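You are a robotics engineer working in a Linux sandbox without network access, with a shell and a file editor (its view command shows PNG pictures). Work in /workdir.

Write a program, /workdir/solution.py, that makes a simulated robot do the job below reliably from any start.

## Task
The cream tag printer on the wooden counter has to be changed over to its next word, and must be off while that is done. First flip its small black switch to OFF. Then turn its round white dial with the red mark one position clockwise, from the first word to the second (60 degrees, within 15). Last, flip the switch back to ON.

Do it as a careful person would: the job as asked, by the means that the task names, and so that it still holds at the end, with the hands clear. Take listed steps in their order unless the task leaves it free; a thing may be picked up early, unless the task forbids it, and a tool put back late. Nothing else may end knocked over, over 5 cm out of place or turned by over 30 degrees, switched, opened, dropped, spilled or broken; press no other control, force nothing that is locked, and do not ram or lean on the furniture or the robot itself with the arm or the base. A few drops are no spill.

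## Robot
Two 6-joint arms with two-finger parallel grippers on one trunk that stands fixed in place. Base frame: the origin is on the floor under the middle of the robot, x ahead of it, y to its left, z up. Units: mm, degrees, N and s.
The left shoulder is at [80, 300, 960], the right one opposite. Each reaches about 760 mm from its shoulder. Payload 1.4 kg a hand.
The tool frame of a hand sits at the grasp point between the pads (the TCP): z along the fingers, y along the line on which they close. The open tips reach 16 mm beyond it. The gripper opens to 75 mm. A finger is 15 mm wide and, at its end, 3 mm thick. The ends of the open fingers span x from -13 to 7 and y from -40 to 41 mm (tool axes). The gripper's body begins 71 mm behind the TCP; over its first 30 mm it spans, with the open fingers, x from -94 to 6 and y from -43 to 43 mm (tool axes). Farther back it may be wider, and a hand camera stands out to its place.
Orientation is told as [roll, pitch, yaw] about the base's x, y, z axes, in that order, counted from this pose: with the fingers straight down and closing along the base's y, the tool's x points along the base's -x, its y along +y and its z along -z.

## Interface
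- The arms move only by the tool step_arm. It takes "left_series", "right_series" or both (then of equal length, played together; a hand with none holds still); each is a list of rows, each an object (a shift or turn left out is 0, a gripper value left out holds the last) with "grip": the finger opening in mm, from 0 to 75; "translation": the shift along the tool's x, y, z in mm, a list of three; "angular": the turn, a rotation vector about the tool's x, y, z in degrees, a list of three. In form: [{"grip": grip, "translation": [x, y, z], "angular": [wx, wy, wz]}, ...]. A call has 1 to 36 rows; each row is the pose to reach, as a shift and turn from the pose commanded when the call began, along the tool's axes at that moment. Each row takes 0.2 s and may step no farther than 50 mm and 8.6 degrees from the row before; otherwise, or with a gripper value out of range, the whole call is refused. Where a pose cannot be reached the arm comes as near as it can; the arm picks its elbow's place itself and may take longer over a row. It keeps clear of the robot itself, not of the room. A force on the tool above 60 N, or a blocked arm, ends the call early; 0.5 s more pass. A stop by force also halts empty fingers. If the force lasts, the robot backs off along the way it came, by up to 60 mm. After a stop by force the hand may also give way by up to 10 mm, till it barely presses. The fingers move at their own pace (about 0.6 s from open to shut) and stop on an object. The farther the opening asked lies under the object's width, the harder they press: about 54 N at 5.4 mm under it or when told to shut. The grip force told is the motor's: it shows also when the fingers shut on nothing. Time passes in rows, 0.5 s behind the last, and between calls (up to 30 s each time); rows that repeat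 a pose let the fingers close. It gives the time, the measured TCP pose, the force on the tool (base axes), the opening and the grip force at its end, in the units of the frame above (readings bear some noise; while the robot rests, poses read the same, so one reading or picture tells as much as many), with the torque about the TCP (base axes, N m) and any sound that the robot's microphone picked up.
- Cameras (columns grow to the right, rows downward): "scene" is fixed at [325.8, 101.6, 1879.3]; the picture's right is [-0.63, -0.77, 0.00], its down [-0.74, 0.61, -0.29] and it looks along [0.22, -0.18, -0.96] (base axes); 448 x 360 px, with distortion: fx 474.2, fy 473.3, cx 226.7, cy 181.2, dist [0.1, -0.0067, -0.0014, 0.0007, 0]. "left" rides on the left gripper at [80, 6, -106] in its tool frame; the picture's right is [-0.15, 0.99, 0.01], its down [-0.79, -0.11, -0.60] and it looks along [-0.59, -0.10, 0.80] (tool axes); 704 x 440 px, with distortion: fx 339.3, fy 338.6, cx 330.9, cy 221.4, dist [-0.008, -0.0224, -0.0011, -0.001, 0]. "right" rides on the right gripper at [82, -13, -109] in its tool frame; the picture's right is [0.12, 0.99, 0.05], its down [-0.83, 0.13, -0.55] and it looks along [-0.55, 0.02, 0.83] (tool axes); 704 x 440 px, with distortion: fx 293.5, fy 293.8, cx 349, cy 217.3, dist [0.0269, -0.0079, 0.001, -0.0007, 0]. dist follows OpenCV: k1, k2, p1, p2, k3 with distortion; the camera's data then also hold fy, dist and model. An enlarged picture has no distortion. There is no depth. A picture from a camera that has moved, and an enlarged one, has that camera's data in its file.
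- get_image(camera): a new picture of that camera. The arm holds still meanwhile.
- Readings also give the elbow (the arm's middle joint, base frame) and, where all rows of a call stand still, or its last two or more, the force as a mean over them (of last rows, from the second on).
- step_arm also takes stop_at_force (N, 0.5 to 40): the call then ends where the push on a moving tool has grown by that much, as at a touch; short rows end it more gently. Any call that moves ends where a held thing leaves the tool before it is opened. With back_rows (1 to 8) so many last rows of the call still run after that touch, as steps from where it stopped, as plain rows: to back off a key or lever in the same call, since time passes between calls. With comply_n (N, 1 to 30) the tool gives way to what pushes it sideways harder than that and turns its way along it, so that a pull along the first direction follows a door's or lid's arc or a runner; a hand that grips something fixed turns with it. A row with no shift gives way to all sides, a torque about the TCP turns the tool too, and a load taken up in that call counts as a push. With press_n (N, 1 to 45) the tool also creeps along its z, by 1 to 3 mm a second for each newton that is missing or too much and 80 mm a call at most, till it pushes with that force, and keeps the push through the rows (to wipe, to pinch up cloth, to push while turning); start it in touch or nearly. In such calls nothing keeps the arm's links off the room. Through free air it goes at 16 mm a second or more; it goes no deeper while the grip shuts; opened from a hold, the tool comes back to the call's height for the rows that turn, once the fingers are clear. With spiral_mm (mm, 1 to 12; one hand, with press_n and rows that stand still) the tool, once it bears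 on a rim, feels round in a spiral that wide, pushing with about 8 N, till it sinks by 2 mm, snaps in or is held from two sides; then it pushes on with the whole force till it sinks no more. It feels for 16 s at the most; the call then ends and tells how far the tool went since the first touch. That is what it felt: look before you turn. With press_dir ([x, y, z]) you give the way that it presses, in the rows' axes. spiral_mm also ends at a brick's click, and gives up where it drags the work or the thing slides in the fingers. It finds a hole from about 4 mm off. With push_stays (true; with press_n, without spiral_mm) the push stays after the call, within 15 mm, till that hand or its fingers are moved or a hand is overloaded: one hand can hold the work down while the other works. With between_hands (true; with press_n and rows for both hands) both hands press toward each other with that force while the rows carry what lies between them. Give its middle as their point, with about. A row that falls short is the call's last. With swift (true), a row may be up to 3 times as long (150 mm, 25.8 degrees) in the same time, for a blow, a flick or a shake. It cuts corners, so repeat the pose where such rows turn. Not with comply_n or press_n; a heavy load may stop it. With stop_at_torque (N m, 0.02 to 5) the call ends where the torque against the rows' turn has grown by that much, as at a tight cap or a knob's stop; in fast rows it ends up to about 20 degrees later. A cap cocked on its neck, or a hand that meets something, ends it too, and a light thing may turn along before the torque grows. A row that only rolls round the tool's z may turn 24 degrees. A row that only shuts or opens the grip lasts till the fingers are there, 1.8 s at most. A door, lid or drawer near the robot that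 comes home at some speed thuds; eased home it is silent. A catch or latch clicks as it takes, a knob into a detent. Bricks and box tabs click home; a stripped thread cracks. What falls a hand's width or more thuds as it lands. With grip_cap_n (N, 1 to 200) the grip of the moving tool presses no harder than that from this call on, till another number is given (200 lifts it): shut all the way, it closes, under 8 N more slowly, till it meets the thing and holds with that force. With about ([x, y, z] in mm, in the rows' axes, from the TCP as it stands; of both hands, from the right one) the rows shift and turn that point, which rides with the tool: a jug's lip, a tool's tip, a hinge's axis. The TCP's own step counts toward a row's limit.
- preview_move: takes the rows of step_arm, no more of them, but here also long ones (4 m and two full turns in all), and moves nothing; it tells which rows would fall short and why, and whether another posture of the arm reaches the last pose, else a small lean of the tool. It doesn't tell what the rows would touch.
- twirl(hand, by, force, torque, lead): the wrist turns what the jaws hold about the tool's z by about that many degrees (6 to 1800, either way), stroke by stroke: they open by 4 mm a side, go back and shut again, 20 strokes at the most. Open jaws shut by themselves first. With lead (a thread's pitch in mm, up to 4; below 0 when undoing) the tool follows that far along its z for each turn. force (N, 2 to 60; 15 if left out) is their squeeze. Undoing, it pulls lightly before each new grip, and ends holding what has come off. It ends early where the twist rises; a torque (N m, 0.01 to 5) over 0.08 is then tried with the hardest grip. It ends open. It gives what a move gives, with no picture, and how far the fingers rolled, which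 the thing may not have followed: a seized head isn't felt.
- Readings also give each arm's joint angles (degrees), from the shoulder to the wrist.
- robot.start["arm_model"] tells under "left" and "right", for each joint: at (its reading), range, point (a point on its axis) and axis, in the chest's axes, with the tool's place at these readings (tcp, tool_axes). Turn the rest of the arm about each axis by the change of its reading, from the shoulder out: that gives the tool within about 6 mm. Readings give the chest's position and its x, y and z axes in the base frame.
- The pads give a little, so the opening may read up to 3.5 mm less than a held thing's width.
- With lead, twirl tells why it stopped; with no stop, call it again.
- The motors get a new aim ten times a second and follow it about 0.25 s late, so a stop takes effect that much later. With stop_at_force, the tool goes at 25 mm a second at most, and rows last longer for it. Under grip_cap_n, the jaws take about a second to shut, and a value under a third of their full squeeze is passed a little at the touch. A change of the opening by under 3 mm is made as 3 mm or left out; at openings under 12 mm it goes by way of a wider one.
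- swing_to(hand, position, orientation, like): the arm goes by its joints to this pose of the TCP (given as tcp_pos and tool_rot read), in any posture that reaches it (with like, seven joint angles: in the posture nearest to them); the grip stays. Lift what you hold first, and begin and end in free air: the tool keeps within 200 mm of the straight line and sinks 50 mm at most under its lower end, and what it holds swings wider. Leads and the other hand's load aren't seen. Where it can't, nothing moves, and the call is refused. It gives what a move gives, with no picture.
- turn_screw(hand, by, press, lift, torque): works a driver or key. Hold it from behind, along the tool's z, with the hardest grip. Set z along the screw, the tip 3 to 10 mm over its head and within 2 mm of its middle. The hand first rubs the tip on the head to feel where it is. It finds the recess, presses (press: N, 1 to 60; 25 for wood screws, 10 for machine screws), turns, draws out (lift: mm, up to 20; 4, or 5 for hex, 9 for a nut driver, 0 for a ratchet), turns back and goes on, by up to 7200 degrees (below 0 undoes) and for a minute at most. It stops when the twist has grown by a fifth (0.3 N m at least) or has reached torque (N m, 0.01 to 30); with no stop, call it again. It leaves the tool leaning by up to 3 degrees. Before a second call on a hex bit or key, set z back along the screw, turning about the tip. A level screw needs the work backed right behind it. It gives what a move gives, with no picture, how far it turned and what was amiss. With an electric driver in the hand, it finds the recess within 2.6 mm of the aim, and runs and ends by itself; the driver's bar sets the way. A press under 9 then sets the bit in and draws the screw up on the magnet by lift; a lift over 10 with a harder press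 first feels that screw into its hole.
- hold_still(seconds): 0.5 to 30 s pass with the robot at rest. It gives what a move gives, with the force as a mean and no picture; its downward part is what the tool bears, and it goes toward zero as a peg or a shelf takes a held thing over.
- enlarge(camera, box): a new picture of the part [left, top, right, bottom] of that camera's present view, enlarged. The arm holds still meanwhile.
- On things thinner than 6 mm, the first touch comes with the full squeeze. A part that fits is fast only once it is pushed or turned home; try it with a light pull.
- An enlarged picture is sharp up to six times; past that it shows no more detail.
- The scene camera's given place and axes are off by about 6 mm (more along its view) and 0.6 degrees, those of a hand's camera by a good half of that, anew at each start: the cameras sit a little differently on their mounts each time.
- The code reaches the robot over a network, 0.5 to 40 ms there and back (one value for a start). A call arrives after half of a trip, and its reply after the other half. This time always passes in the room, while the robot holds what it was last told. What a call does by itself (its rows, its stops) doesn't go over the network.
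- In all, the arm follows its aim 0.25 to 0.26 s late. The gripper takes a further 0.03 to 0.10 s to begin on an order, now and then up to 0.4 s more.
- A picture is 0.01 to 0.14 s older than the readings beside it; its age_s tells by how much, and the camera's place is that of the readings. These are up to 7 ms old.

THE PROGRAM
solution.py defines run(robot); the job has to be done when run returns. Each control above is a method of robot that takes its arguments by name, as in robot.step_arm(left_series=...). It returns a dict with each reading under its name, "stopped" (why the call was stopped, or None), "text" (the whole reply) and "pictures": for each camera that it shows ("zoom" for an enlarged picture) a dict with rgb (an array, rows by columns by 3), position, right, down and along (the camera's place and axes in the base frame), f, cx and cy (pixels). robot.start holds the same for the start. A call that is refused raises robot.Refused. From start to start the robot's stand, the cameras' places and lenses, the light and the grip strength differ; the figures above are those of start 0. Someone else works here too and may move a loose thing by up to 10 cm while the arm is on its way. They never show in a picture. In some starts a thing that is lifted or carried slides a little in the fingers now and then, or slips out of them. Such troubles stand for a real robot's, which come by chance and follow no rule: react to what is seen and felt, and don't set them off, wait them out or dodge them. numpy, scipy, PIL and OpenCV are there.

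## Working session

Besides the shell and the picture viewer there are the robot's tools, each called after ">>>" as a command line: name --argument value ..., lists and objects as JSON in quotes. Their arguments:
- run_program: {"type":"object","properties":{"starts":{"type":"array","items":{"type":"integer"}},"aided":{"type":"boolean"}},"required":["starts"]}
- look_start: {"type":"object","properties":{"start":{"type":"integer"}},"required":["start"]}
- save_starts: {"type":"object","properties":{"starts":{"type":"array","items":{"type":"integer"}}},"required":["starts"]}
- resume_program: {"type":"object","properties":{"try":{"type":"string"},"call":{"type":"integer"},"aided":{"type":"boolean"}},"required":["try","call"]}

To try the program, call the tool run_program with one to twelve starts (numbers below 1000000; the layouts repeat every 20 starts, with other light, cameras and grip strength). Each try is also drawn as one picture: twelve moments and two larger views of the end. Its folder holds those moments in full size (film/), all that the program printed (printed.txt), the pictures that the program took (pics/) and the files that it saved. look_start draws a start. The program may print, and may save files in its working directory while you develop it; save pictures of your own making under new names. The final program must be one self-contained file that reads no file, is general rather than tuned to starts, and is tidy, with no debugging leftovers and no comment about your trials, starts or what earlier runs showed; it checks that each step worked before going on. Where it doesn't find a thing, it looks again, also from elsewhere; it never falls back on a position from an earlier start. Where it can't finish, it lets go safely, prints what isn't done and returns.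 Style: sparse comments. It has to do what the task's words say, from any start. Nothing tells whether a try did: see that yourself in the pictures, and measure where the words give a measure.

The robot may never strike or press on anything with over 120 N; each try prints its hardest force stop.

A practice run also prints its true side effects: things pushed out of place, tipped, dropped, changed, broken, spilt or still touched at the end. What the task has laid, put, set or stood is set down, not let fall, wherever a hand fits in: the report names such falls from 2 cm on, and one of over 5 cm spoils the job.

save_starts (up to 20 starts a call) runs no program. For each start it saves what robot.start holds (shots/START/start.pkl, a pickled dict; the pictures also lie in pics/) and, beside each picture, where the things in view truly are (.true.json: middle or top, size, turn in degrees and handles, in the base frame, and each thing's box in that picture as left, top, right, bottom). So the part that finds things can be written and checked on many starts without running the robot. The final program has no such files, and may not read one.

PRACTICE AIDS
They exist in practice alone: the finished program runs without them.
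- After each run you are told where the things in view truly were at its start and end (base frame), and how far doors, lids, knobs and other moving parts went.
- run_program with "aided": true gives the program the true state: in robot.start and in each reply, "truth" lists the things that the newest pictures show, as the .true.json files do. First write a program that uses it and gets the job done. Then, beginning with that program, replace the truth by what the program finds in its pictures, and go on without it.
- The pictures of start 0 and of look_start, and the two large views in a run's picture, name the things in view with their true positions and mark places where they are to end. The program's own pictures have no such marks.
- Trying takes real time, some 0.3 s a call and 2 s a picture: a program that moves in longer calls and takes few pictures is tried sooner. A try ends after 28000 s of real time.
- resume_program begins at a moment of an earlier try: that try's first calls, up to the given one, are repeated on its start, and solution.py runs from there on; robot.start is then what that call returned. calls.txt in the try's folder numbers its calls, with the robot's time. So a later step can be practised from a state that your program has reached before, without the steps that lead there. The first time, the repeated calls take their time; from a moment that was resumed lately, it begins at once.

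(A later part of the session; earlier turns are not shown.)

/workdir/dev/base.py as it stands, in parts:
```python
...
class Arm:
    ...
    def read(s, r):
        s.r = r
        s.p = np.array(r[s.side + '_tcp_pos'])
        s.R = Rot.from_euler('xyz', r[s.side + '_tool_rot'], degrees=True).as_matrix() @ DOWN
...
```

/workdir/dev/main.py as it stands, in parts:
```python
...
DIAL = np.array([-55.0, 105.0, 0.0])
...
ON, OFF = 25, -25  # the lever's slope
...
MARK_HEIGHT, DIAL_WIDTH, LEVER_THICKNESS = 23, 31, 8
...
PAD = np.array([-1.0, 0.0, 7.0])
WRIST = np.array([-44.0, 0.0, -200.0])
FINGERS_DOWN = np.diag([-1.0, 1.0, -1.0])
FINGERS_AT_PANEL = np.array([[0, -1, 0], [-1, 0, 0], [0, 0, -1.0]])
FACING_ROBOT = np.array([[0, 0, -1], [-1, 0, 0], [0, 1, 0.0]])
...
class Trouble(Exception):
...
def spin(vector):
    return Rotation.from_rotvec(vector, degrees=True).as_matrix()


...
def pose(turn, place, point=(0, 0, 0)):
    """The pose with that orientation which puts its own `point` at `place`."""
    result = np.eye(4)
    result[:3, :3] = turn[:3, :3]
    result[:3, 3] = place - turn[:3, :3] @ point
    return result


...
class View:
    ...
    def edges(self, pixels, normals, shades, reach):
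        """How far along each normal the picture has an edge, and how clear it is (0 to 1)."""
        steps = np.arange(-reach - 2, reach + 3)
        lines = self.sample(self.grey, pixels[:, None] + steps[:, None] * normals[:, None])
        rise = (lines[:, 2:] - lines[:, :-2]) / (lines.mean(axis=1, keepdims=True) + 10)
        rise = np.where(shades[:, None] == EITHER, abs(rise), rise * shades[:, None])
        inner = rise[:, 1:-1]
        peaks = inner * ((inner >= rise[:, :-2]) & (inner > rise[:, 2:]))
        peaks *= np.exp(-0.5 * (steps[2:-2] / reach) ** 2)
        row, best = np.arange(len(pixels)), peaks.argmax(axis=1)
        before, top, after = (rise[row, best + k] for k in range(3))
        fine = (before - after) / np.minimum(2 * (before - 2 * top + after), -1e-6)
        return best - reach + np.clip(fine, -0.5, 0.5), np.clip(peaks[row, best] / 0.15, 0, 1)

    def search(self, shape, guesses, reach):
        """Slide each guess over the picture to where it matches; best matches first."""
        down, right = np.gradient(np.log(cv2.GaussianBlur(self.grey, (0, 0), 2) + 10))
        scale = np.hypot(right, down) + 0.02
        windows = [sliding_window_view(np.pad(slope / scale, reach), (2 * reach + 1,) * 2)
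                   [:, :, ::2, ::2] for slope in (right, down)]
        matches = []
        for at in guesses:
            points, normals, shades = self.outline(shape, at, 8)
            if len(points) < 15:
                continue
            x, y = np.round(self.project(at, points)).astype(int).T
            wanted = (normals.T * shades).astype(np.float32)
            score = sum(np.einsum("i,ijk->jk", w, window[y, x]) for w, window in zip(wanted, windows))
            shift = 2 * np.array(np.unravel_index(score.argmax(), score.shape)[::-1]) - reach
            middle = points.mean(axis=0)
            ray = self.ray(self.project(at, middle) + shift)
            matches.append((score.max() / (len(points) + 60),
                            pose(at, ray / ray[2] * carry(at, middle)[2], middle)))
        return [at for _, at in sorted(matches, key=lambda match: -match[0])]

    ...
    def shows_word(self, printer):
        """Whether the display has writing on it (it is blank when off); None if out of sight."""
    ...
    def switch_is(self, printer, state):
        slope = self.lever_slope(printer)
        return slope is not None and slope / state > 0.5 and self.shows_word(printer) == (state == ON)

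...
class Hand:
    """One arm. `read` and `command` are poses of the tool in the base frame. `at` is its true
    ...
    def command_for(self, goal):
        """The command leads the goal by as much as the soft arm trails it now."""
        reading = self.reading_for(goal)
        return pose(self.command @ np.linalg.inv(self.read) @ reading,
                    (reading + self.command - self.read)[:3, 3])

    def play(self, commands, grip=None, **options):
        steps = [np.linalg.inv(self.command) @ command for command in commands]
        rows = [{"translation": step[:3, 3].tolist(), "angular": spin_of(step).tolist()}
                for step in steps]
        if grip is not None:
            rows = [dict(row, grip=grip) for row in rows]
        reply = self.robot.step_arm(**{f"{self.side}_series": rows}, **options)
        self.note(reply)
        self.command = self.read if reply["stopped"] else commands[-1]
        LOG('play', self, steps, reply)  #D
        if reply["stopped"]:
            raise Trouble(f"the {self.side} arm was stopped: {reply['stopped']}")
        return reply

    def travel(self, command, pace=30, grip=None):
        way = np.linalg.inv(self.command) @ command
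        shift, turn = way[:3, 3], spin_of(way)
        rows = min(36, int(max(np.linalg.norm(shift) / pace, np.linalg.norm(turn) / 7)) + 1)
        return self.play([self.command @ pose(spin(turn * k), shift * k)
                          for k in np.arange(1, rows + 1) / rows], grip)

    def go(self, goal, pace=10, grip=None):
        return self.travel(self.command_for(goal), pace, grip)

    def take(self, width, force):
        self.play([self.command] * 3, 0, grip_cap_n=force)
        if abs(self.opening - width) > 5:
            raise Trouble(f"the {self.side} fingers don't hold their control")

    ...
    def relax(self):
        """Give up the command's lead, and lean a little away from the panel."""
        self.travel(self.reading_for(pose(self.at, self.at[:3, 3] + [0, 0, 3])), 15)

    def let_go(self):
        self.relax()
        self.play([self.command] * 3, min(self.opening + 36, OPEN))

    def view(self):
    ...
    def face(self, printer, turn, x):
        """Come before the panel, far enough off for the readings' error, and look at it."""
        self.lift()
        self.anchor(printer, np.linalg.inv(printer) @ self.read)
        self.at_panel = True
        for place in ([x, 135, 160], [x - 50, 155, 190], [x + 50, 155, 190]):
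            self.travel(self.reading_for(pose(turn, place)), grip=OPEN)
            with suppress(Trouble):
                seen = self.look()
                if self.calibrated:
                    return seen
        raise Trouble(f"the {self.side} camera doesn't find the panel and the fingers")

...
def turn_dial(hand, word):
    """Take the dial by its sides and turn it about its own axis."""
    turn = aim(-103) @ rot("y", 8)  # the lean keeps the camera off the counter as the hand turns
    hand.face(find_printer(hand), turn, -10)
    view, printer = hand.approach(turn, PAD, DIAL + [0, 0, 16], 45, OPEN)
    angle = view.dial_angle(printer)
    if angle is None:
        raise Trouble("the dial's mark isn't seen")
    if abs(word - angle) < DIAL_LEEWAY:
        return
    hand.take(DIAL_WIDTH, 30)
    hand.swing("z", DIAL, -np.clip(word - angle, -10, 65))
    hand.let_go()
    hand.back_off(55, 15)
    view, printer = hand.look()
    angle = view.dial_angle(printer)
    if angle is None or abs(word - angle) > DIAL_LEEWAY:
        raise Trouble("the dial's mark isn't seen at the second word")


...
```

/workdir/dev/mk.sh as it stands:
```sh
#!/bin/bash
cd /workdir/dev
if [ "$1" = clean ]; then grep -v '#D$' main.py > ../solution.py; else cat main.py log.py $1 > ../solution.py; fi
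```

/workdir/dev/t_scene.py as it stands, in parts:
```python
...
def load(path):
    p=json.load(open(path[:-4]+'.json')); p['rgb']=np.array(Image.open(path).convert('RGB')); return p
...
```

>>> run_program --starts '[1,4,10,16]' --aided true

```text
start 1: the program ran to its end; ended at 101 s after 81 calls; force stops 0; side effects: none; picture: runs/013_start1/film.png
truly, at the start (base frame, mm): tag printer switch middle [743.0, -85.0, 959.0], turned to 50.0 degrees (shut 0.0, open 50.0); tag printer word dial middle [748.0, 50.0, 979.0], turned to 0.0 degrees (shut 0.0, open 180.0); laundry scale zero button middle [615.0, 206.0, 913.0], slid to -0.0 (shut 0.0, open 3.0); laundry scale middle [716.0, 286.0, 894.0], turned -93.0 degrees; creased tea towel middle [731.0, -376.0, 875.0], its own corners [[604.0, -193.0, 875.0], [587.0, -533.0, 875.0], [849.0, -554.0, 875.0], [865.0, -214.0, 875.0]], 100% lying open; rag drawer middle [722.0, -552.0, 747.0], slid to -0.0 (shut 0.0, open 368.0); tag printer print button middle [753.0, -34.0, 959.0], slid to -0.0 (shut 0.0, open 3.0)
truly, at the end (base frame, mm): tag printer switch middle [748.0, -87.0, 959.0], turned to 49.9 degrees (shut 0.0, open 50.0); tag printer word dial middle [751.0, 48.0, 979.0], turned to 59.3 degrees (shut 0.0, open 180.0); laundry scale zero button middle [615.0, 206.0, 913.0], slid to -0.0 (shut 0.0, open 3.0); laundry scale middle [716.0, 286.0, 894.0], turned -93.0 degrees; creased tea towel middle [731.0, -376.0, 875.0], its own corners [[604.0, -193.0, 875.0], [587.0, -533.0, 875.0], [849.0, -554.0, 875.0], [865.0, -214.0, 875.0]], 100% lying open; tag printer print button middle [757.0, -35.0, 959.0], slid to -0.0 (shut 0.0, open 3.0); rag drawer middle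 [722.0, -552.0, 747.0], slid to -0.0 (shut 0.0, open 368.0)
truly, parts that move: tag printer switch turns from 0 (shut) to 50 (open) degrees: 50 at the start, 0 to 50 on the way, 49.9 at the end; tag printer word dial turns from 0 (shut) to 180 (open) degrees: 0 at the start, 0 to 59.3 on the way, 59.3 at the end; laundry scale zero button slides from 0 (shut) to 3 (open) mm: -0 at the start, -0 to -0 on the way, -0 at the end; rag drawer slides from 0 (shut) to 368 (open) mm: -0 at the start, -0 to -0 on the way, -0 at the end; tag printer print button slides from 0 (shut) to 3 (open) mm: -0 at the start, -0 to -0 on the way, -0 at the end; tablet drawer slides from 0 (shut) to 368 (open) mm: 0 at the start, 0 to 0 on the way, 0 at the end
Done: switch to OFF.
Done: dial to the second word.
offset angle 65.76537629772932
Done: switch back to ON.

start 4: the program ran to its end; ended at 108 s after 84 calls; force stops 0; side effects: none; picture: runs/013_start4/film.png
truly, at the start (base frame, mm): tag printer switch middle [688.0, -171.0, 958.0], turned to 50.0 degrees (shut 0.0, open 50.0); tag printer word dial middle [699.0, -36.0, 978.0], turned to 0.0 degrees (shut 0.0, open 180.0); laundry scale zero button middle [573.0, 126.0, 912.0], slid to -0.0 (shut 0.0, open 3.0); laundry scale middle [677.0, 202.0, 893.0], turned -95.0 degrees; creased tea towel middle [663.0, -461.0, 874.0], its own corners [[544.0, -273.0, 874.0], [513.0, -611.0, 874.0], [773.0, -644.0, 874.0], [804.0, -305.0, 874.0]], 100% lying open; tag printer print button middle [700.0, -120.0, 958.0], slid to -0.0 (shut 0.0, open 3.0); measuring jug middle [688.0, 542.0, 948.0], turned 175.0 degrees; tablet drawer middle [697.0, -84.0, 746.0], slid to 0.0 (shut 0.0, open 368.0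); soap drawer middle [746.0, 469.0, 746.0], slid to 0.0 (shut 0.0, open 368.0); tag printer middle [744.0, -96.0, 964.0], turned -95.0 degrees; rag drawer middle [647.0, -637.0, 746.0], slid to -0.0 (shut 0.0, open 368.0)
truly, at the end (base frame, mm): tag printer switch middle [694.0, -172.0, 958.0], turned to 50.0 degrees (shut 0.0, open 50.0); tag printer word dial middle [703.0, -38.0, 978.0], turned to 59.3 degrees (shut 0.0, open 180.0); creased tea towel middle [663.0, -461.0, 874.0], its own corners [[544.0, -273.0, 874.0], [513.0, -611.0, 874.0], [773.0, -644.0, 874.0], [804.0, -305.0, 874.0]], 100% lying open; laundry scale zero button middle [573.0, 126.0, 912.0], slid to -0.0 (shut 0.0, open 3.0); tag printer print button middle [705.0, -121.0, 958.0], slid to -0.0 (shut 0.0, open 3.0); laundry scale middle [677.0, 202.0, 893.0], turned -95.0 degrees; tag printer middle [748.0, -96.0, 964.0], turned -94.0 degrees; tablet drawer middle [697.0, -84.0, 746.0], slid to 0.0 (shut 0.0, open 368.0)
truly, parts that move: tag printer switch turns from 0 (shut) to 50 (open) degrees: 50 at the start, 0 to 50 on the way, 50 at the end; tag printer word dial turns from 0 (shut) to 180 (open) degrees: 0 at the start, 0 to 59.3 on the way, 59.3 at the end; laundry scale zero button slides from 0 (shut) to 3 (open) mm: -0 at the start, -0 to -0 on the way, -0 at the end; tag printer print button slides from 0 (shut) to 3 (open) mm: -0 at the start, -0 to -0 on the way, -0 at the end; tablet drawer slides from 0 (shut) to 368 (open) mm: 0 at the start, 0 to 0 on the way, 0 at the end; soap drawer slides from 0 (shut) to 368 (open) mm: 0 at the start, 0 to 0 on the way, 0 at the end; rag drawer slides from 0 (shut) to 368 (open) mm: -0 at the start, -0 to -0 on the way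, -0 at the end
Done: switch to OFF.
Done: dial to the second word.
offset angle 347.1614460665155
Done: switch back to ON.

start 10: the program ran to its end; ended at 114 s after 87 calls; force stops 0; side effects: none; picture: runs/013_start10/film.png
truly, at the start (base frame, mm): tag printer switch middle [668.0, -32.0, 957.0], turned to 50.0 degrees (shut 0.0, open 50.0); tag printer word dial middle [658.0, 103.0, 977.0], turned to 0.0 degrees (shut 0.0, open 180.0); laundry scale zero button middle [507.0, 243.0, 910.0], slid to -0.0 (shut 0.0, open 3.0); laundry scale middle [598.0, 334.0, 892.0], turned -86.0 degrees; creased tea towel middle [689.0, -322.0, 873.0], its own corners [[542.0, -155.0, 873.0], [565.0, -494.0, 873.0], [827.0, -485.0, 873.0], [804.0, -146.0, 873.0]], 100% lying open; tablet drawer middle [663.0, 56.0, 745.0], slid to 0.0 (shut 0.0, open 368.0); rag drawer middle [701.0, -498.0, 745.0], slid to -0.0 (shut 0.0, open 368.0); tag printer print button middle [672.0, 21.0, 957.0], slid to -0.0 (shut 0.0, open 3.0); soap drawer middle [624.0, 609.0, 745.0], slid to 0.0 (shut 0.0, open 368.0); tag printer middle [711.0, 51.0, 963.0], turned -86.0 degrees
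truly, at the end (base frame, mm): tag printer switch middle [669.0, -32.0, 957.0], turned to 50.0 degrees (shut 0.0, open 50.0); tag printer word dial middle [658.0, 103.0, 977.0], turned to 59.4 degrees (shut 0.0, open 180.0); laundry scale zero button middle [507.0, 243.0, 910.0], slid to -0.0 (shut 0.0, open 3.0); laundry scale middle [598.0, 334.0, 892.0], turned -86.0 degrees; creased tea towel middle [689.0, -322.0, 873.0], its own corners [[542.0, -155.0, 873.0], [565.0, -494.0, 873.0], [827.0, -485.0, 873.0], [804.0, -146.0, 873.0]], 100% lying open; measuring jug middle [555.0, 672.0, 942.0], turned -176.0 degrees; tag printer print button middle [673.0, 20.0, 957.0], slid to -0.0 (shut 0.0, open 3.0); tag printer middle [712.0, 51.0, 963.0], turned -86.0 degrees; rag drawer middle [701.0, -498.0, 745.0], slid to -0.0 (shut 0.0, open 368.0); water still switch middle [695.0, 667.0, 910.0], turned to -0.0 degrees (shut 0.0, open 50.0); distilled water jug middle [815.0, 542.0, 937.0], turned 4.0 degrees; soap drawer middle [624.0, 609.0, 745.0], slid to 0.0 (shut 0.0, open 368.0); tablet drawer middle [663.0, 56.0, 745.0], slid to 0.0 (shut 0.0, open 368.0)
truly, parts that move: tag printer switch turns from 0 (shut) to 50 (open) degrees: 50 at the start, 0 to 50 on the way, 50 at the end; tag printer word dial turns from 0 (shut) to 180 (open) degrees: 0 at the start, 0 to 59.4 on the way, 59.4 at the end; laundry scale zero button slides from 0 (shut) to 3 (open) mm: -0 at the start, -0 to -0 on the way, -0 at the end; tablet drawer slides from 0 (shut) to 368 (open) mm: 0 at the start, 0 to 0 on the way, 0 at the end; rag drawer slides from 0 (shut) to 368 (open) mm: -0 at the start, -0 to -0 on the way, -0 at the end; tag printer print button slides from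 0 (shut) to 3 (open) mm: -0 at the start, -0 to -0 on the way, -0 at the end; soap drawer slides from 0 (shut) to 368 (open) mm: 0 at the start, 0 to 0 on the way, 0 at the end; water still switch turns from 0 (shut) to 50 (open) degrees: -0 at the start, -0 to -0 on the way, -0 at the end
Done: switch to OFF.
Done: dial to the second word.
offset angle 28.80995905844746
Done: switch back to ON.

start 16: the program ran to its end; ended at 106 s after 81 calls; force stops 0; side effects: none; picture: runs/013_start16/film.png
truly, at the start (base frame, mm): tag printer switch middle [702.0, 11.0, 958.0], turned to 50.0 degrees (shut 0.0, open 50.0); tag printer word dial middle [687.0, 146.0, 978.0], turned to 0.0 degrees (shut 0.0, open 180.0); laundry scale zero button middle [532.0, 280.0, 911.0], slid to -0.0 (shut 0.0, open 3.0); laundry scale middle [620.0, 375.0, 893.0], turned -84.0 degrees; creased tea towel middle [733.0, -278.0, 873.0], its own corners [[580.0, -116.0, 873.0], [615.0, -454.0, 873.0], [876.0, -436.0, 873.0], [842.0, -98.0, 873.0]], 100% lying open; tablet drawer middle [694.0, 98.0, 746.0], slid to 0.0 (shut 0.0, open 368.0); tag printer print button middle [704.0, 64.0, 958.0], slid to -0.0 (shut 0.0, open 3.0); rag drawer middle [751.0, -454.0, 746.0], slid to -0.0 (shut 0.0, open 368.0); tag printer middle [742.0, 96.0, 964.0], turned -84.0 degrees
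truly, at the end (base frame, mm): tag printer switch middle [708.0, 11.0, 958.0], turned to 49.8 degrees (shut 0.0, open 50.0); tag printer word dial middle [690.0, 145.0, 978.0], turned to 59.3 degrees (shut 0.0, open 180.0); laundry scale zero button middle [532.0, 280.0, 911.0], slid to -0.0 (shut 0.0, open 3.0); laundry scale middle [620.0, 375.0, 893.0], turned -84.0 degrees; creased tea towel middle [733.0, -278.0, 873.0], its own corners [[580.0, -116.0, 873.0], [615.0, -454.0, 873.0], [876.0, -436.0, 873.0], [842.0, -98.0, 873.0]], 100% lying open; tag printer print button middle [709.0, 63.0, 958.0], slid to -0.0 (shut 0.0, open 3.0); tag printer middle [746.0, 96.0, 964.0], turned -83.0 degrees; measuring jug middle [564.0, 711.0, 945.0], turned -174.0 degrees; rag drawer middle [751.0, -454.0, 746.0], slid to -0.0 (shut 0.0, open 368.0)
truly, parts that move: tag printer switch turns from 0 (shut) to 50 (open) degrees: 50 at the start, 0 to 50 on the way, 49.8 at the end; tag printer word dial turns from 0 (shut) to 180 (open) degrees: 0 at the start, 0 to 59.3 on the way, 59.3 at the end; laundry scale zero button slides from 0 (shut) to 3 (open) mm: -0 at the start, -0 to -0 on the way, -0 at the end; tablet drawer slides from 0 (shut) to 368 (open) mm: 0 at the start, 0 to 0 on the way, 0 at the end; tag printer print button slides from 0 (shut) to 3 (open) mm: -0 at the start, -0 to -0 on the way, -0 at the end; rag drawer slides from 0 (shut) to 368 (open) mm: -0 at the start, -0 to -0 on the way, -0 at the end
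Done: switch to OFF.
Done: dial to the second word.
offset angle 91.791882230643
Done: switch back to ON.
```

```bash
cd /workdir && for s in 1 4 10 16; do echo == $s; grep -E 'lookout|LOOK none' runs/013_start$s/trace.txt; awk '/^scene/{n++} n>=5' runs/013_start$s/trace.txt | head -12 | cut -c1-170; done
```

```text
== 1
lookout 35 [ 742.    56.7 1017.1]
lookout 35 [ 747.2   43.1 1009.6]
scene [755.3  35.  973.8] 0.86
 78.7 r cmd [-374.2  -31.3 -174.8] at [ 32.8 140.5 145.8] lag [-2.9 -5.4 -1.8] 1.3 F [-8.0, -7.5, 1.2] Mx 0.12 dip -0.4 w 74.8 j6 90.9 
      LOOK 0.83 at [-45.3 112.9 100.7] jump [-78.1 -27.6 -45.2] [-2.8 -0.3  5.5] lever -25 0.79 word False 0.89 dial None
 83.2 r cmd [127.7 -28.8  -7.8] at [76.5 65.2 88.3] lag [1.5 9.2 1.2] 1.5 F [3.2, 2.9, -1.4] Mx -0.06 dip 1.4 w 49.8 j6 92.6 
      LOOK 0.92 at [73.9 64.9 85. ] jump [-2.6 -0.3 -3.3] [-1.  -0.2 -0.9] lever -25 0.8 word False 0.94 dial None
 84.2 r cmd [  6.   14.5 -14. ] at [81.1 85.  73.7] lag [ 0.4  4.3 -1.6] 1.1 F [-6.7, -1.7, 0.9] Mx 0.04 dip -0.2 w 49.8 j6 93.4 
 85.1 r cmd [ -0.7  -6.1 -17.5] at [79.2 90.9 56. ] lag [ 0.6 -6.2 -2. ] 0.9 F [-6.5, -1.1, 2.1] Mx 0.02 dip -1.6 w 49.8 j6 93.4 
 86.0 r cmd [  1.2 -11.4 -11.5] at [80.3 79.6 43.6] lag [ 0.3 -5.9 -1.6] 0.8 F [-7.7, -2.2, 2.5] Mx -0.01 dip 0.0 w 49.8 j6 93.2 
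      LOOK 0.86 at [78.4 80.6 43.3] jump [-1.9  1.  -0.4] [-0.1  0.  -0.4] lever -25 0.79 word False 0.95 dial None
 86.8 r cmd [ 1.7 -1.  -7.2] at [80.3 80.9 36.5] lag [ 0.  -6.9 -2.1] 0.7 F [-5.7, -2.3, 1.6] Mx 0.05 dip 0.2 w 49.8 j6 92.9 
      LOOK 0.88 at [80.3 80.7 36. ] jump [ 0.  -0.2 -0.5] [-0. -0. -0.] lever -25 0.79 word False 0.95 dial None
 87.8 r cmd [-0.2 -1.4 -9.6] at [78.6 79.5 26.3] lag [ 1.3 -6.3 -2.1] 0.9 F [-6.6, -2.3, 1.8] Mx 0.06 dip -0.2 w 49.8 j6 92.8 
== 4
lookout 35 [ 694.3  -33.1 1005.3]
lookout 35 False
lookout 35 False
lookout 35 [738.2 -61.9 943.8]
      LOOK none
      LOOK none
scene [719.8 -36.8 974.8] 0.83
 81.2 r cmd [-207.6  -34.2 -190.8] at [ 31.9 139.3 145.2] lag [-1.9 -4.  -1.2] 1.1 F [-7.3, -3.0, 1.5] Mx 0.09 dip -0.9 w 74.9 j6 90.3 
      LOOK none
      LOOK none
 85.6 r cmd [-49.8  20.4  30. ] at [-18.8 143.1 173.4] lag [-1.2 11.8  0.6] 0.7 F [-0.1, -1.5, -4.6] Mx 0.09 dip 0.6 w 74.9 j6 90.5 
      LOOK 0.78 at [-11.5 118.9  59. ] jump [   7.3  -24.2 -114.4] [-2.4 -2.2  3.6] lever -30 0.78 word False 0.85 dial None
 89.6 r cmd [ 94.4 -38.3  29.5] at [76.7 89.8 89.7] lag [2.1 2.1 1.8] 0.7 F [3.9, 2.8, -1.6] Mx -0.07 dip -0.3 w 49.8 j6 91.9 
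      LOOK 0.93 at [75.3 92.5 87.9] jump [-1.5  2.7 -1.8] [-0.7 -0.3 -0.9] lever -30 0.79 word False 0.95 dial None
 90.6 r cmd [  5.6 -13.1 -16.2] at [81.7 82.1 75.3] lag [ 0.4  0.  -2.5] 0.6 F [-3.5, -0.5, 2.9] Mx -0.02 dip 0.1 w 49.8 j6 91.9 
 91.5 r cmd [ -1.5  -3.  -19.2] at [79.  85.5 56.3] lag [ 1.2 -5.2 -3. ] 0.6 F [-3.6, -0.1, 1.8] Mx 0.02 dip -1.0 w 49.8 j6 91.9 
 92.5 r cmd [  1.2  -5.9 -12.2] at [79.9 79.3 43.6] lag [ 1.3 -4.4 -2.7] 0.9 F [-3.9, 0.0, -1.2] Mx 0.08 dip -0.2 w 49.8 j6 91.8 
      LOOK 0.89 at [79.1 79.5 43.8] jump [-0.8  0.2  0.2] [-0.2  0.5 -0.3] lever -30 0.79 word False 0.96 dial None
== 10
lookout 35 [671.4  99.9 986.9]
lookout 35 [661.9  97.7 997.6]
      LOOK none
      LOOK none
      LOOK none
      LOOK none
scene [696.  105.8 978.4] 0.8
 81.6 r cmd [-396.6  -29.8 -168.8] at [ 33.4 141.5 144.6] lag [-3.4 -6.3 -0.6] 0.9 F [-1.3, -1.4, -0.7] Mx 0.02 dip -0.6 w 74.8 j6 90.3 
      LOOK none
      LOOK none
 86.1 r cmd [-49.8  20.4  30.1] at [-19.9 156.9 176.1] lag [-0.2 -1.9 -2.1] 0.5 F [-7.0, -8.2, 0.6] Mx 0.13 dip 0.0 w 74.8 j6 90.5 
      LOOK none
      LOOK none
 91.0 r cmd [100.    0.5   0.2] at [ 76.5 148.5 172. ] lag [3.5 6.3 2. ] 0.9 F [5.8, 5.6, -2.9] Mx 0.03 dip 0.8 w 74.8 j6 90.2 
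      LOOK 0.93 at [ 27.9 138.8  55.3] jump [ -48.6   -9.7 -116.8] [-1.7 -0.7  1.2] lever None 0.33 word False 0.9 dial None
 94.8 r cmd [ 52.6 -60.4  34.4] at [81.6 94.6 94.1] lag [ 1.8 -8.  -1.2] 0.4 F [0.3, 0.1, 2.8] Mx -0.06 dip -1.1 w 49.7 j6 89.9 
      LOOK 0.95 at [79.6 97.8 95.9] jump [-2.   3.1  1.7] [-0.2 -0.3 -0.4] lever -25 0.83 word False 0.97 dial None
 96.0 r cmd [  0.6 -18.3 -24.4] at [80.5 78.9 71.7] lag [ 1.3 -6.7 -2. ] 1.0 F [-4.6, -2.4, 3.7] Mx 0.07 dip -0.6 w 49.7 j6 89.8 
== 16
lookout 35 [708.4 143.3 994.9]
lookout 35 [708.9 145.1 950.7]
scene [700.6 136.1 977.8] 0.83
 81.8 r cmd [-463.3  -32.9  -90.4] at [ 31.7 140.7 143.8] lag [-1.7 -5.7  0.2] 0.5 F [-5.9, -7.4, 0.7] Mx 0.09 dip -0.3 w 74.8 j6 90.2 
      LOOK 0.77 at [-53.3 125.8 125.8] jump [-85. -15. -18.] [-2.   1.3  2.6] lever -30 0.82 word False 0.92 dial None
 86.6 r cmd [134.6 -45.1 -31.3] at [77.2 76.7 92.8] lag [ 1.2 -2.5 -1.5] 0.3 F [0.1, 0.8, -0.6] Mx -0.07 dip 0.4 w 49.7 j6 91.1 
      LOOK 0.94 at [75.9 77.3 99. ] jump [-1.2  0.6  6.2] [-0.5 -0.1 -0.7] lever -30 0.82 word False 0.94 dial None
 88.0 r cmd [  4.1   2.  -27.9] at [81.3 83.2 72.4] lag [-0.1 -5.5 -3. ] 0.6 F [-8.3, -3.3, 4.5] Mx 0.05 dip -0.6 w 49.7 j6 91.0 
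 89.0 r cmd [ -1.3  -3.8 -16.3] at [80.  81.5 56.3] lag [-0.2 -7.1 -3.2] 0.7 F [-3.7, -2.7, 1.4] Mx 0.07 dip 0.0 w 49.7 j6 90.9 
 89.9 r cmd [ -0.   -2.  -12.2] at [78.1 79.8 43.7] lag [ 1.7 -6.9 -3. ] 0.9 F [-5.0, -1.7, 3.5] Mx -0.01 dip 0.0 w 49.7 j6 90.9 
      LOOK 0.9 at [79.9 79.9 44.1] jump [1.8 0.  0.4] [-0.3 -0.  -0.2] lever -30 0.8 word False 0.94 dial None
 90.7 r cmd [ 0.1 -0.3 -8.1] at [81.4 81.1 36. ] lag [ 0.3 -8.1 -3. ] 0.6 F [-4.8, -2.8, 1.8] Mx 0.06 dip 0.2 w 49.7 j6 90.4 
      LOOK 0.86 at [81.7 80.8 35.9] jump [ 0.3 -0.3 -0.1] [ 0.1  0.  -0.1] lever -25 0.79 word False 0.95 dial None
 91.7 r cmd [-1.7 -1.2 -9.5] at [79.8 79.8 25.4] lag [ 0.6 -7.8 -2.1] 0.8 F [-7.6, -3.6, 2.3] Mx 0.04 dip -0.2 w 49.7 j6 90.4 
```

```bash
cd /workdir/dev && cp main.py main_012.py && python - <<'EOF'
s=open('main.py').read()
s=s.replace("([x, 135, 160], [x - 50, 155, 190], [x + 50, 155, 190])","([x, 140, 180], [x - 50, 160, 215], [x + 50, 160, 215])")
s=s.replace("""    hand.swing("z", DIAL, -np.clip(word - angle, -10, 65))
""","""    hand.swing("z", DIAL, -np.clip(word - angle + np.sign(word - angle) * WRIST_GIVE, -15, 65))
""")
s=s.replace("""WRIST = np.array([-44.0, 0.0, -200.0])
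""","""WRIST = np.array([-44.0, 0.0, -200.0])
WRIST_GIVE = 2  # degrees lost in a turn
""")
open('main.py','w').write(s)
EOF
cat > x_retry.py <<'EOF'

# fault injection: troubles at different moments
_swing = Hand.swing
_k = {'left': 0, 'right': 0}
def swing(self, axis, pivot, angle):
    _k[self.side] += 1
    k = _k[self.side]
    if self.side == 'right' and k == 1: return _swing(self, axis, pivot, -angle)      # lever goes back to ON
    if self.side == 'left' and k == 1:
        _swing(self, axis, pivot, angle * 0.3)
        raise Trouble('injected while holding the dial')
    if self.side == 'left' and k == 2: return _swing(self, axis, pivot, angle * 0.62)  # slips
    if self.side == 'right' and k == 3:
        self.robot.step_arm(right_series=[{'translation': [0, 0, -500]}])               # refused
    return _swing(self, axis, pivot, angle)
Hand.swing = swing
EOF
./mk.sh x_retry.py
```

```text
(no output)
```

>>> run_program --starts '[104,10,1]' --aided true

```text
start 104: the program ran to its end; ended at 187 s after 167 calls; force stops 0; side effects: none; picture: runs/014_start104/film.png
truly, at the start (base frame, mm): tag printer switch middle [688.0, -171.0, 958.0], turned to 50.0 degrees (shut 0.0, open 50.0); tag printer word dial middle [699.0, -36.0, 978.0], turned to 0.0 degrees (shut 0.0, open 180.0); laundry scale zero button middle [573.0, 126.0, 912.0], slid to -0.0 (shut 0.0, open 3.0); laundry scale middle [677.0, 202.0, 893.0], turned -95.0 degrees; creased tea towel middle [663.0, -461.0, 874.0], its own corners [[544.0, -273.0, 874.0], [513.0, -611.0, 874.0], [773.0, -644.0, 874.0], [804.0, -305.0, 874.0]], 100% lying open; tag printer print button middle [700.0, -120.0, 958.0], slid to -0.0 (shut 0.0, open 3.0); measuring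 jug middle [688.0, 542.0, 948.0], turned 175.0 degrees; tablet drawer middle [697.0, -84.0, 746.0], slid to 0.0 (shut 0.0, open 368.0); soap drawer middle [746.0, 469.0, 746.0], slid to 0.0 (shut 0.0, open 368.0); tag printer middle [744.0, -96.0, 964.0], turned -95.0 degrees; rag drawer middle [647.0, -637.0, 746.0], slid to -0.0 (shut 0.0, open 368.0)
truly, at the end (base frame, mm): tag printer switch middle [698.0, -174.0, 958.0], turned to 50.0 degrees (shut 0.0, open 50.0); tag printer word dial middle [704.0, -39.0, 978.0], turned to 60.5 degrees (shut 0.0, open 180.0); creased tea towel middle [663.0, -461.0, 874.0], its own corners [[544.0, -273.0, 874.0], [513.0, -611.0, 874.0], [773.0, -644.0, 874.0], [804.0, -305.0, 874.0]], 100% lying open; laundry scale zero button middle [573.0, 126.0, 912.0], slid to -0.0 (shut 0.0, open 3.0); laundry scale middle [677.0, 202.0, 893.0], turned -95.0 degrees; tag printer print button middle [708.0, -122.0, 958.0], slid to -0.0 (shut 0.0, open 3.0); measuring jug middle [688.0, 542.0, 948.0], turned 175.0 degrees; tag printer middle [750.0, -97.0, 964.0], turned -93.0 degrees; tablet drawer middle [697.0, -84.0, 746.0], slid to 0.0 (shut 0.0, open 368.0)
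truly, parts that move: tag printer switch turns from 0 (shut) to 50 (open) degrees: 50 at the start, 0 to 50 on the way, 50 at the end; tag printer word dial turns from 0 (shut) to 180 (open) degrees: 0 at the start, 0 to 60.8 on the way, 60.5 at the end; laundry scale zero button slides from 0 (shut) to 3 (open) mm: -0 at the start, -0 to -0 on the way, -0 at the end; tag printer print button slides from 0 (shut) to 3 (open) mm: -0 at the start, -0 to -0 on the way, -0 at the end; tablet drawer slides from 0 (shut) to 368 (open) mm: 0 at the start, 0 to 0 on the way, 0 at the end; soap drawer slides from 0 (shut) to 368 (open) mm: 0 at the start, 0 to 0 on the way, 0 at the end; rag drawer slides from 0 (shut) to 368 (open) mm: -0 at the start, -0 to -0 on the way, -0 at the end
Trouble: the switch isn't seen to have gone over.
Done: switch to OFF.
Trouble: injected while holding the dial.
Trouble: the dial's mark isn't seen at the second word.
Done: dial to the second word.
Trouble: row 1 steps farther than a row can; nothing moved.
Done: switch back to ON.

start 10: the program ran to its end; ended at 188 s after 169 calls; force stops 0; side effects: none; picture: runs/014_start10/film.png
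truly, at the start (base frame, mm): tag printer switch middle [668.0, -32.0, 957.0], turned to 50.0 degrees (shut 0.0, open 50.0); tag printer word dial middle [658.0, 103.0, 977.0], turned to 0.0 degrees (shut 0.0, open 180.0); laundry scale zero button middle [507.0, 243.0, 910.0], slid to -0.0 (shut 0.0, open 3.0); laundry scale middle [598.0, 334.0, 892.0], turned -86.0 degrees; creased tea towel middle [689.0, -322.0, 873.0], its own corners [[542.0, -155.0, 873.0], [565.0, -494.0, 873.0], [827.0, -485.0, 873.0], [804.0, -146.0, 873.0]], 100% lying open; tablet drawer middle [663.0, 56.0, 745.0], slid to 0.0 (shut 0.0, open 368.0); rag drawer middle [701.0, -498.0, 745.0], slid to -0.0 (shut 0.0, open 368.0); tag printer print button middle [672.0, 21.0, 957.0], slid to -0.0 (shut 0.0, open 3.0); soap drawer middle [624.0, 609.0, 745.0], slid to 0.0 (shut 0.0, open 368.0); tag printer middle [711.0, 51.0, 963.0], turned -86.0 degrees
truly, at the end (base frame, mm): tag printer switch middle [670.0, -32.0, 957.0], turned to 50.0 degrees (shut 0.0, open 50.0); tag printer word dial middle [658.0, 102.0, 977.0], turned to 60.3 degrees (shut 0.0, open 180.0); laundry scale zero button middle [507.0, 243.0, 910.0], slid to -0.0 (shut 0.0, open 3.0); laundry scale middle [598.0, 334.0, 892.0], turned -86.0 degrees; creased tea towel middle [689.0, -322.0, 873.0], its own corners [[542.0, -155.0, 873.0], [565.0, -494.0, 873.0], [827.0, -485.0, 873.0], [804.0, -146.0, 873.0]], 100% lying open; tag printer print button middle [673.0, 20.0, 957.0], slid to -0.0 (shut 0.0, open 3.0); tag printer middle [712.0, 51.0, 963.0], turned -86.0 degrees; rag drawer middle [701.0, -498.0, 745.0], slid to -0.0 (shut 0.0, open 368.0); distilled water jug middle [815.0, 542.0, 937.0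], turned 4.0 degrees; soap drawer middle [624.0, 609.0, 745.0], slid to 0.0 (shut 0.0, open 368.0); tablet drawer middle [663.0, 56.0, 745.0], slid to 0.0 (shut 0.0, open 368.0)
truly, parts that move: tag printer switch turns from 0 (shut) to 50 (open) degrees: 50 at the start, 0 to 50 on the way, 50 at the end; tag printer word dial turns from 0 (shut) to 180 (open) degrees: 0 at the start, 0 to 60.6 on the way, 60.3 at the end; laundry scale zero button slides from 0 (shut) to 3 (open) mm: -0 at the start, -0 to -0 on the way, -0 at the end; tablet drawer slides from 0 (shut) to 368 (open) mm: 0 at the start, 0 to 0 on the way, 0 at the end; rag drawer slides from 0 (shut) to 368 (open) mm: -0 at the start, -0 to -0 on the way, -0 at the end; tag printer print button slides from 0 (shut) to 3 (open) mm: -0 at the start, -0 to -0 on the way, -0 at the end; soap drawer slides from 0 (shut) to 368 (open) mm: 0 at the start, 0 to 0 on the way, 0 at the end; water still switch turns from 0 (shut) to 50 (open) degrees: -0 at the start, -0 to -0 on the way, -0 at the end
Trouble: the switch isn't seen to have gone over.
Done: switch to OFF.
Trouble: injected while holding the dial.
Trouble: the dial's mark isn't seen at the second word.
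Done: dial to the second word.
Trouble: row 1 steps farther than a row can; nothing moved.
Done: switch back to ON.

start 1: the program ran to its end; ended at 167 s after 147 calls; force stops 0; side effects: none; picture: runs/014_start1/film.png
truly, at the start (base frame, mm): tag printer switch middle [743.0, -85.0, 959.0], turned to 50.0 degrees (shut 0.0, open 50.0); tag printer word dial middle [748.0, 50.0, 979.0], turned to 0.0 degrees (shut 0.0, open 180.0); laundry scale zero button middle [615.0, 206.0, 913.0], slid to -0.0 (shut 0.0, open 3.0); laundry scale middle [716.0, 286.0, 894.0], turned -93.0 degrees; creased tea towel middle [731.0, -376.0, 875.0], its own corners [[604.0, -193.0, 875.0], [587.0, -533.0, 875.0], [849.0, -554.0, 875.0], [865.0, -214.0, 875.0]], 100% lying open; rag drawer middle [722.0, -552.0, 747.0], slid to -0.0 (shut 0.0, open 368.0); tag printer print button middle [753.0, -34.0, 959.0], slid to -0.0 (shut 0.0, open 3.0)
truly, at the end (base frame, mm): tag printer switch middle [750.0, -88.0, 959.0], turned to 50.0 degrees (shut 0.0, open 50.0); tag printer word dial middle [751.0, 47.0, 979.0], turned to 60.0 degrees (shut 0.0, open 180.0); laundry scale zero button middle [615.0, 206.0, 913.0], slid to -0.0 (shut 0.0, open 3.0); laundry scale middle [716.0, 286.0, 894.0], turned -93.0 degrees; creased tea towel middle [731.0, -376.0, 875.0], its own corners [[604.0, -193.0, 875.0], [587.0, -533.0, 875.0], [849.0, -554.0, 875.0], [865.0, -214.0, 875.0]], 100% lying open; tag printer print button middle [758.0, -36.0, 959.0], slid to -0.0 (shut 0.0, open 3.0); rag drawer middle [722.0, -552.0, 747.0], slid to -0.0 (shut 0.0, open 368.0)
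truly, parts that move: tag printer switch turns from 0 (shut) to 50 (open) degrees: 50 at the start, 0 to 50 on the way, 50 at the end; tag printer word dial turns from 0 (shut) to 180 (open) degrees: 0 at the start, 0 to 60.5 on the way, 60 at the end; laundry scale zero button slides from 0 (shut) to 3 (open) mm: -0 at the start, -0 to -0 on the way, -0 at the end; rag drawer slides from 0 (shut) to 368 (open) mm: -0 at the start, -0 to -0 on the way, -0 at the end; tag printer print button slides from 0 (shut) to 3 (open) mm: -0 at the start, -0 to -0 on the way, -0 at the end; tablet drawer slides from 0 (shut) to 368 (open) mm: 0 at the start, 0 to 0 on the way, 0 at the end
Trouble: the switch isn't seen to have gone over.
Done: switch to OFF.
Trouble: injected while holding the dial.
Trouble: the dial's mark isn't seen at the second word.
Done: dial to the second word.
Trouble: row 1 steps farther than a row can; nothing moved.
Done: switch back to ON.
```

```bash
cd /workdir/dev && python - <<'EOF'
import json,glob,collections
c=collections.Counter()
for f in glob.glob('../shots/*/pics/*.true.json'):
    for t in json.load(open(f))['things']:
        if t['name'].startswith('tag printer'): c[(t['name'],str(t.get('size')))]+=1
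for k in sorted(c): print(k,c[k])
s=open('main.py').read()
def rep(a,b):
    global s
    assert s.count(a)==1,(a,s.count(a))
    s=s.replace(a,b)
rep("""        row, best = np.arange(len(pixels)), peaks.argmax(axis=1)
        before, top, after = (rise[row, best + k] for k in range(3))""","""        row, peak = np.arange(len(pixels)), peaks.argmax(axis=1)
        before, top, after = (rise[row, peak + k] for k in range(3))""")
rep("return best - reach + np.clip(fine, -0.5, 0.5), np.clip(peaks[row, best] / 0.15, 0, 1)","return peak - reach + np.clip(fine, -0.5, 0.5), np.clip(peaks[row, peak] / 0.15, 0, 1)")
rep("""{reply['stopped']}")
        return reply
""","""{reply['stopped']}")
""")
rep("""        return self.play([self.command @ pose(spin(turn * k), shift * k)
                          for k in np.arange(1, rows + 1) / rows], grip)""","""        self.play([self.command @ pose(spin(turn * k), shift * k)
                   for k in np.arange(1, rows + 1) / rows], grip)""")
rep("        return self.travel(self.command_for(goal), pace, grip)","        self.travel(self.command_for(goal), pace, grip)")
rep("""    def let_go(self):
        self.relax()
""","""    def let_go(self):
        with suppress(Trouble):
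            self.relax()
""")
rep("""    hand.take(DIAL_WIDTH, 30)
    hand.swing("z", DIAL, -np.clip(word - angle + np.sign(word - angle) * WRIST_GIVE, -15, 65))
""","""    hand.take(DIAL_WIDTH, 30)
    clockwise = word - angle + np.sign(word - angle) * WRIST_GIVE
    hand.swing("z", DIAL, -np.clip(clockwise, -15, 65))
""")
open('main.py','w').write(s)
EOF
./mk.sh clean; cd ..; python -m pyflakes solution.py 2>&1 | head; python -c "import ast;ast.parse(open('solution.py').read())"; grep -nE 'LOG|#D|open\(|pickle|truth' solution.py; awk 'length>100{print FILENAME": "FNR": "length}' solution.py; wc solution.py; tail -c 200 solution.py | cat -A | tail -3
```

```text
('tag printer', '[230.0, 205.0, 182.0]') 54
('tag printer print button', 'None') 174
('tag printer switch', 'None') 180
('tag printer word dial', 'None') 180
python3.13: No module named pyflakes
solution.py: 207: 102
solution.py: 300: 102
  586  3039 26148 solution.py
            break$
    for name, *_ in steps:$
        print(f"Not done: {name}.")$
```

```bash
cd /workdir/dev && python - <<'EOF'
s=open('main.py').read()
def rep(a,b):
    global s
    assert s.count(a)==1,(a,s.count(a))
    s=s.replace(a,b)
rep("""score = sum(np.einsum("i,ijk->jk", w, window[y, x]) for w, window in zip(wanted, windows))""",
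"""score = sum(np.einsum("i,ijk->jk", want, window[y, x])
                        for want, window in zip(wanted, windows))""")
rep("""        return slope is not None and slope / state > 0.5 and self.shows_word(printer) == (state == ON)""",
"""        is_over = slope is not None and slope / state > 0.5
        return is_over and self.shows_word(printer) == (state == ON)""")
open('main.py','w').write(s)
EOF
./mk.sh clean; cd ..; python - <<'EOF'
import ast,collections,re
src=open('solution.py').read();t=ast.parse(src)
loads={n.id for n in ast.walk(t) if isinstance(n,ast.Name) and isinstance(n.ctx,ast.Load)}|{n.attr for n in ast.walk(t) if isinstance(n,ast.Attribute) and isinstance(n.ctx,ast.Load)}
defs={n.id for n in ast.walk(t) if isinstance(n,ast.Name) and isinstance(n.ctx,ast.Store)}|{n.attr for n in ast.walk(t) if isinstance(n,ast.Attribute) and isinstance(n.ctx,ast.Store)}|{n.name for n in ast.walk(t) if isinstance(n,(ast.FunctionDef,ast.ClassDef))}|{n.arg for n in ast.walk(t) if isinstance(n,ast.arg)}
print('unused',defs-loads)
EOF
grep -n '#' solution.py; md5sum solution.py
```

```text
unused {'run', '_', '__init__'}
20:ON, OFF = 25, -25  # the lever's slope
21:SECOND_WORD = 60  # clockwise from the first word, which is left of the dial
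24:LEEWAY = np.array([2.5, 3.0, 2.0])  # of the fingers at a control
27:TIP = np.array([0.0, 0.0, 16.0])  # tool frame
30:WRIST_GIVE = 2  # degrees lost in a turn
35:DARK, LIGHT, EITHER, COVER = 1, -1, 0, None  # a part against what surrounds it
43:# ---- geometry ----
88:# ---- shapes: lists of convex parts, from front to back ----
114:# ---- seeing ----
240:        # Edges count only as far as they fit both ways, across and along.
322:# ---- moving ----
500:# ---- the job ----
532:    slope = 12 if state == ON else -8  # any lower, and the wrist would near the counter
543:    turn = aim(-103) @ rot("y", 8)  # the lean keeps the camera off the counter as the hand turns
6cb79e19f3fbbc9e3cb8e1fbb03feb68  solution.py
```

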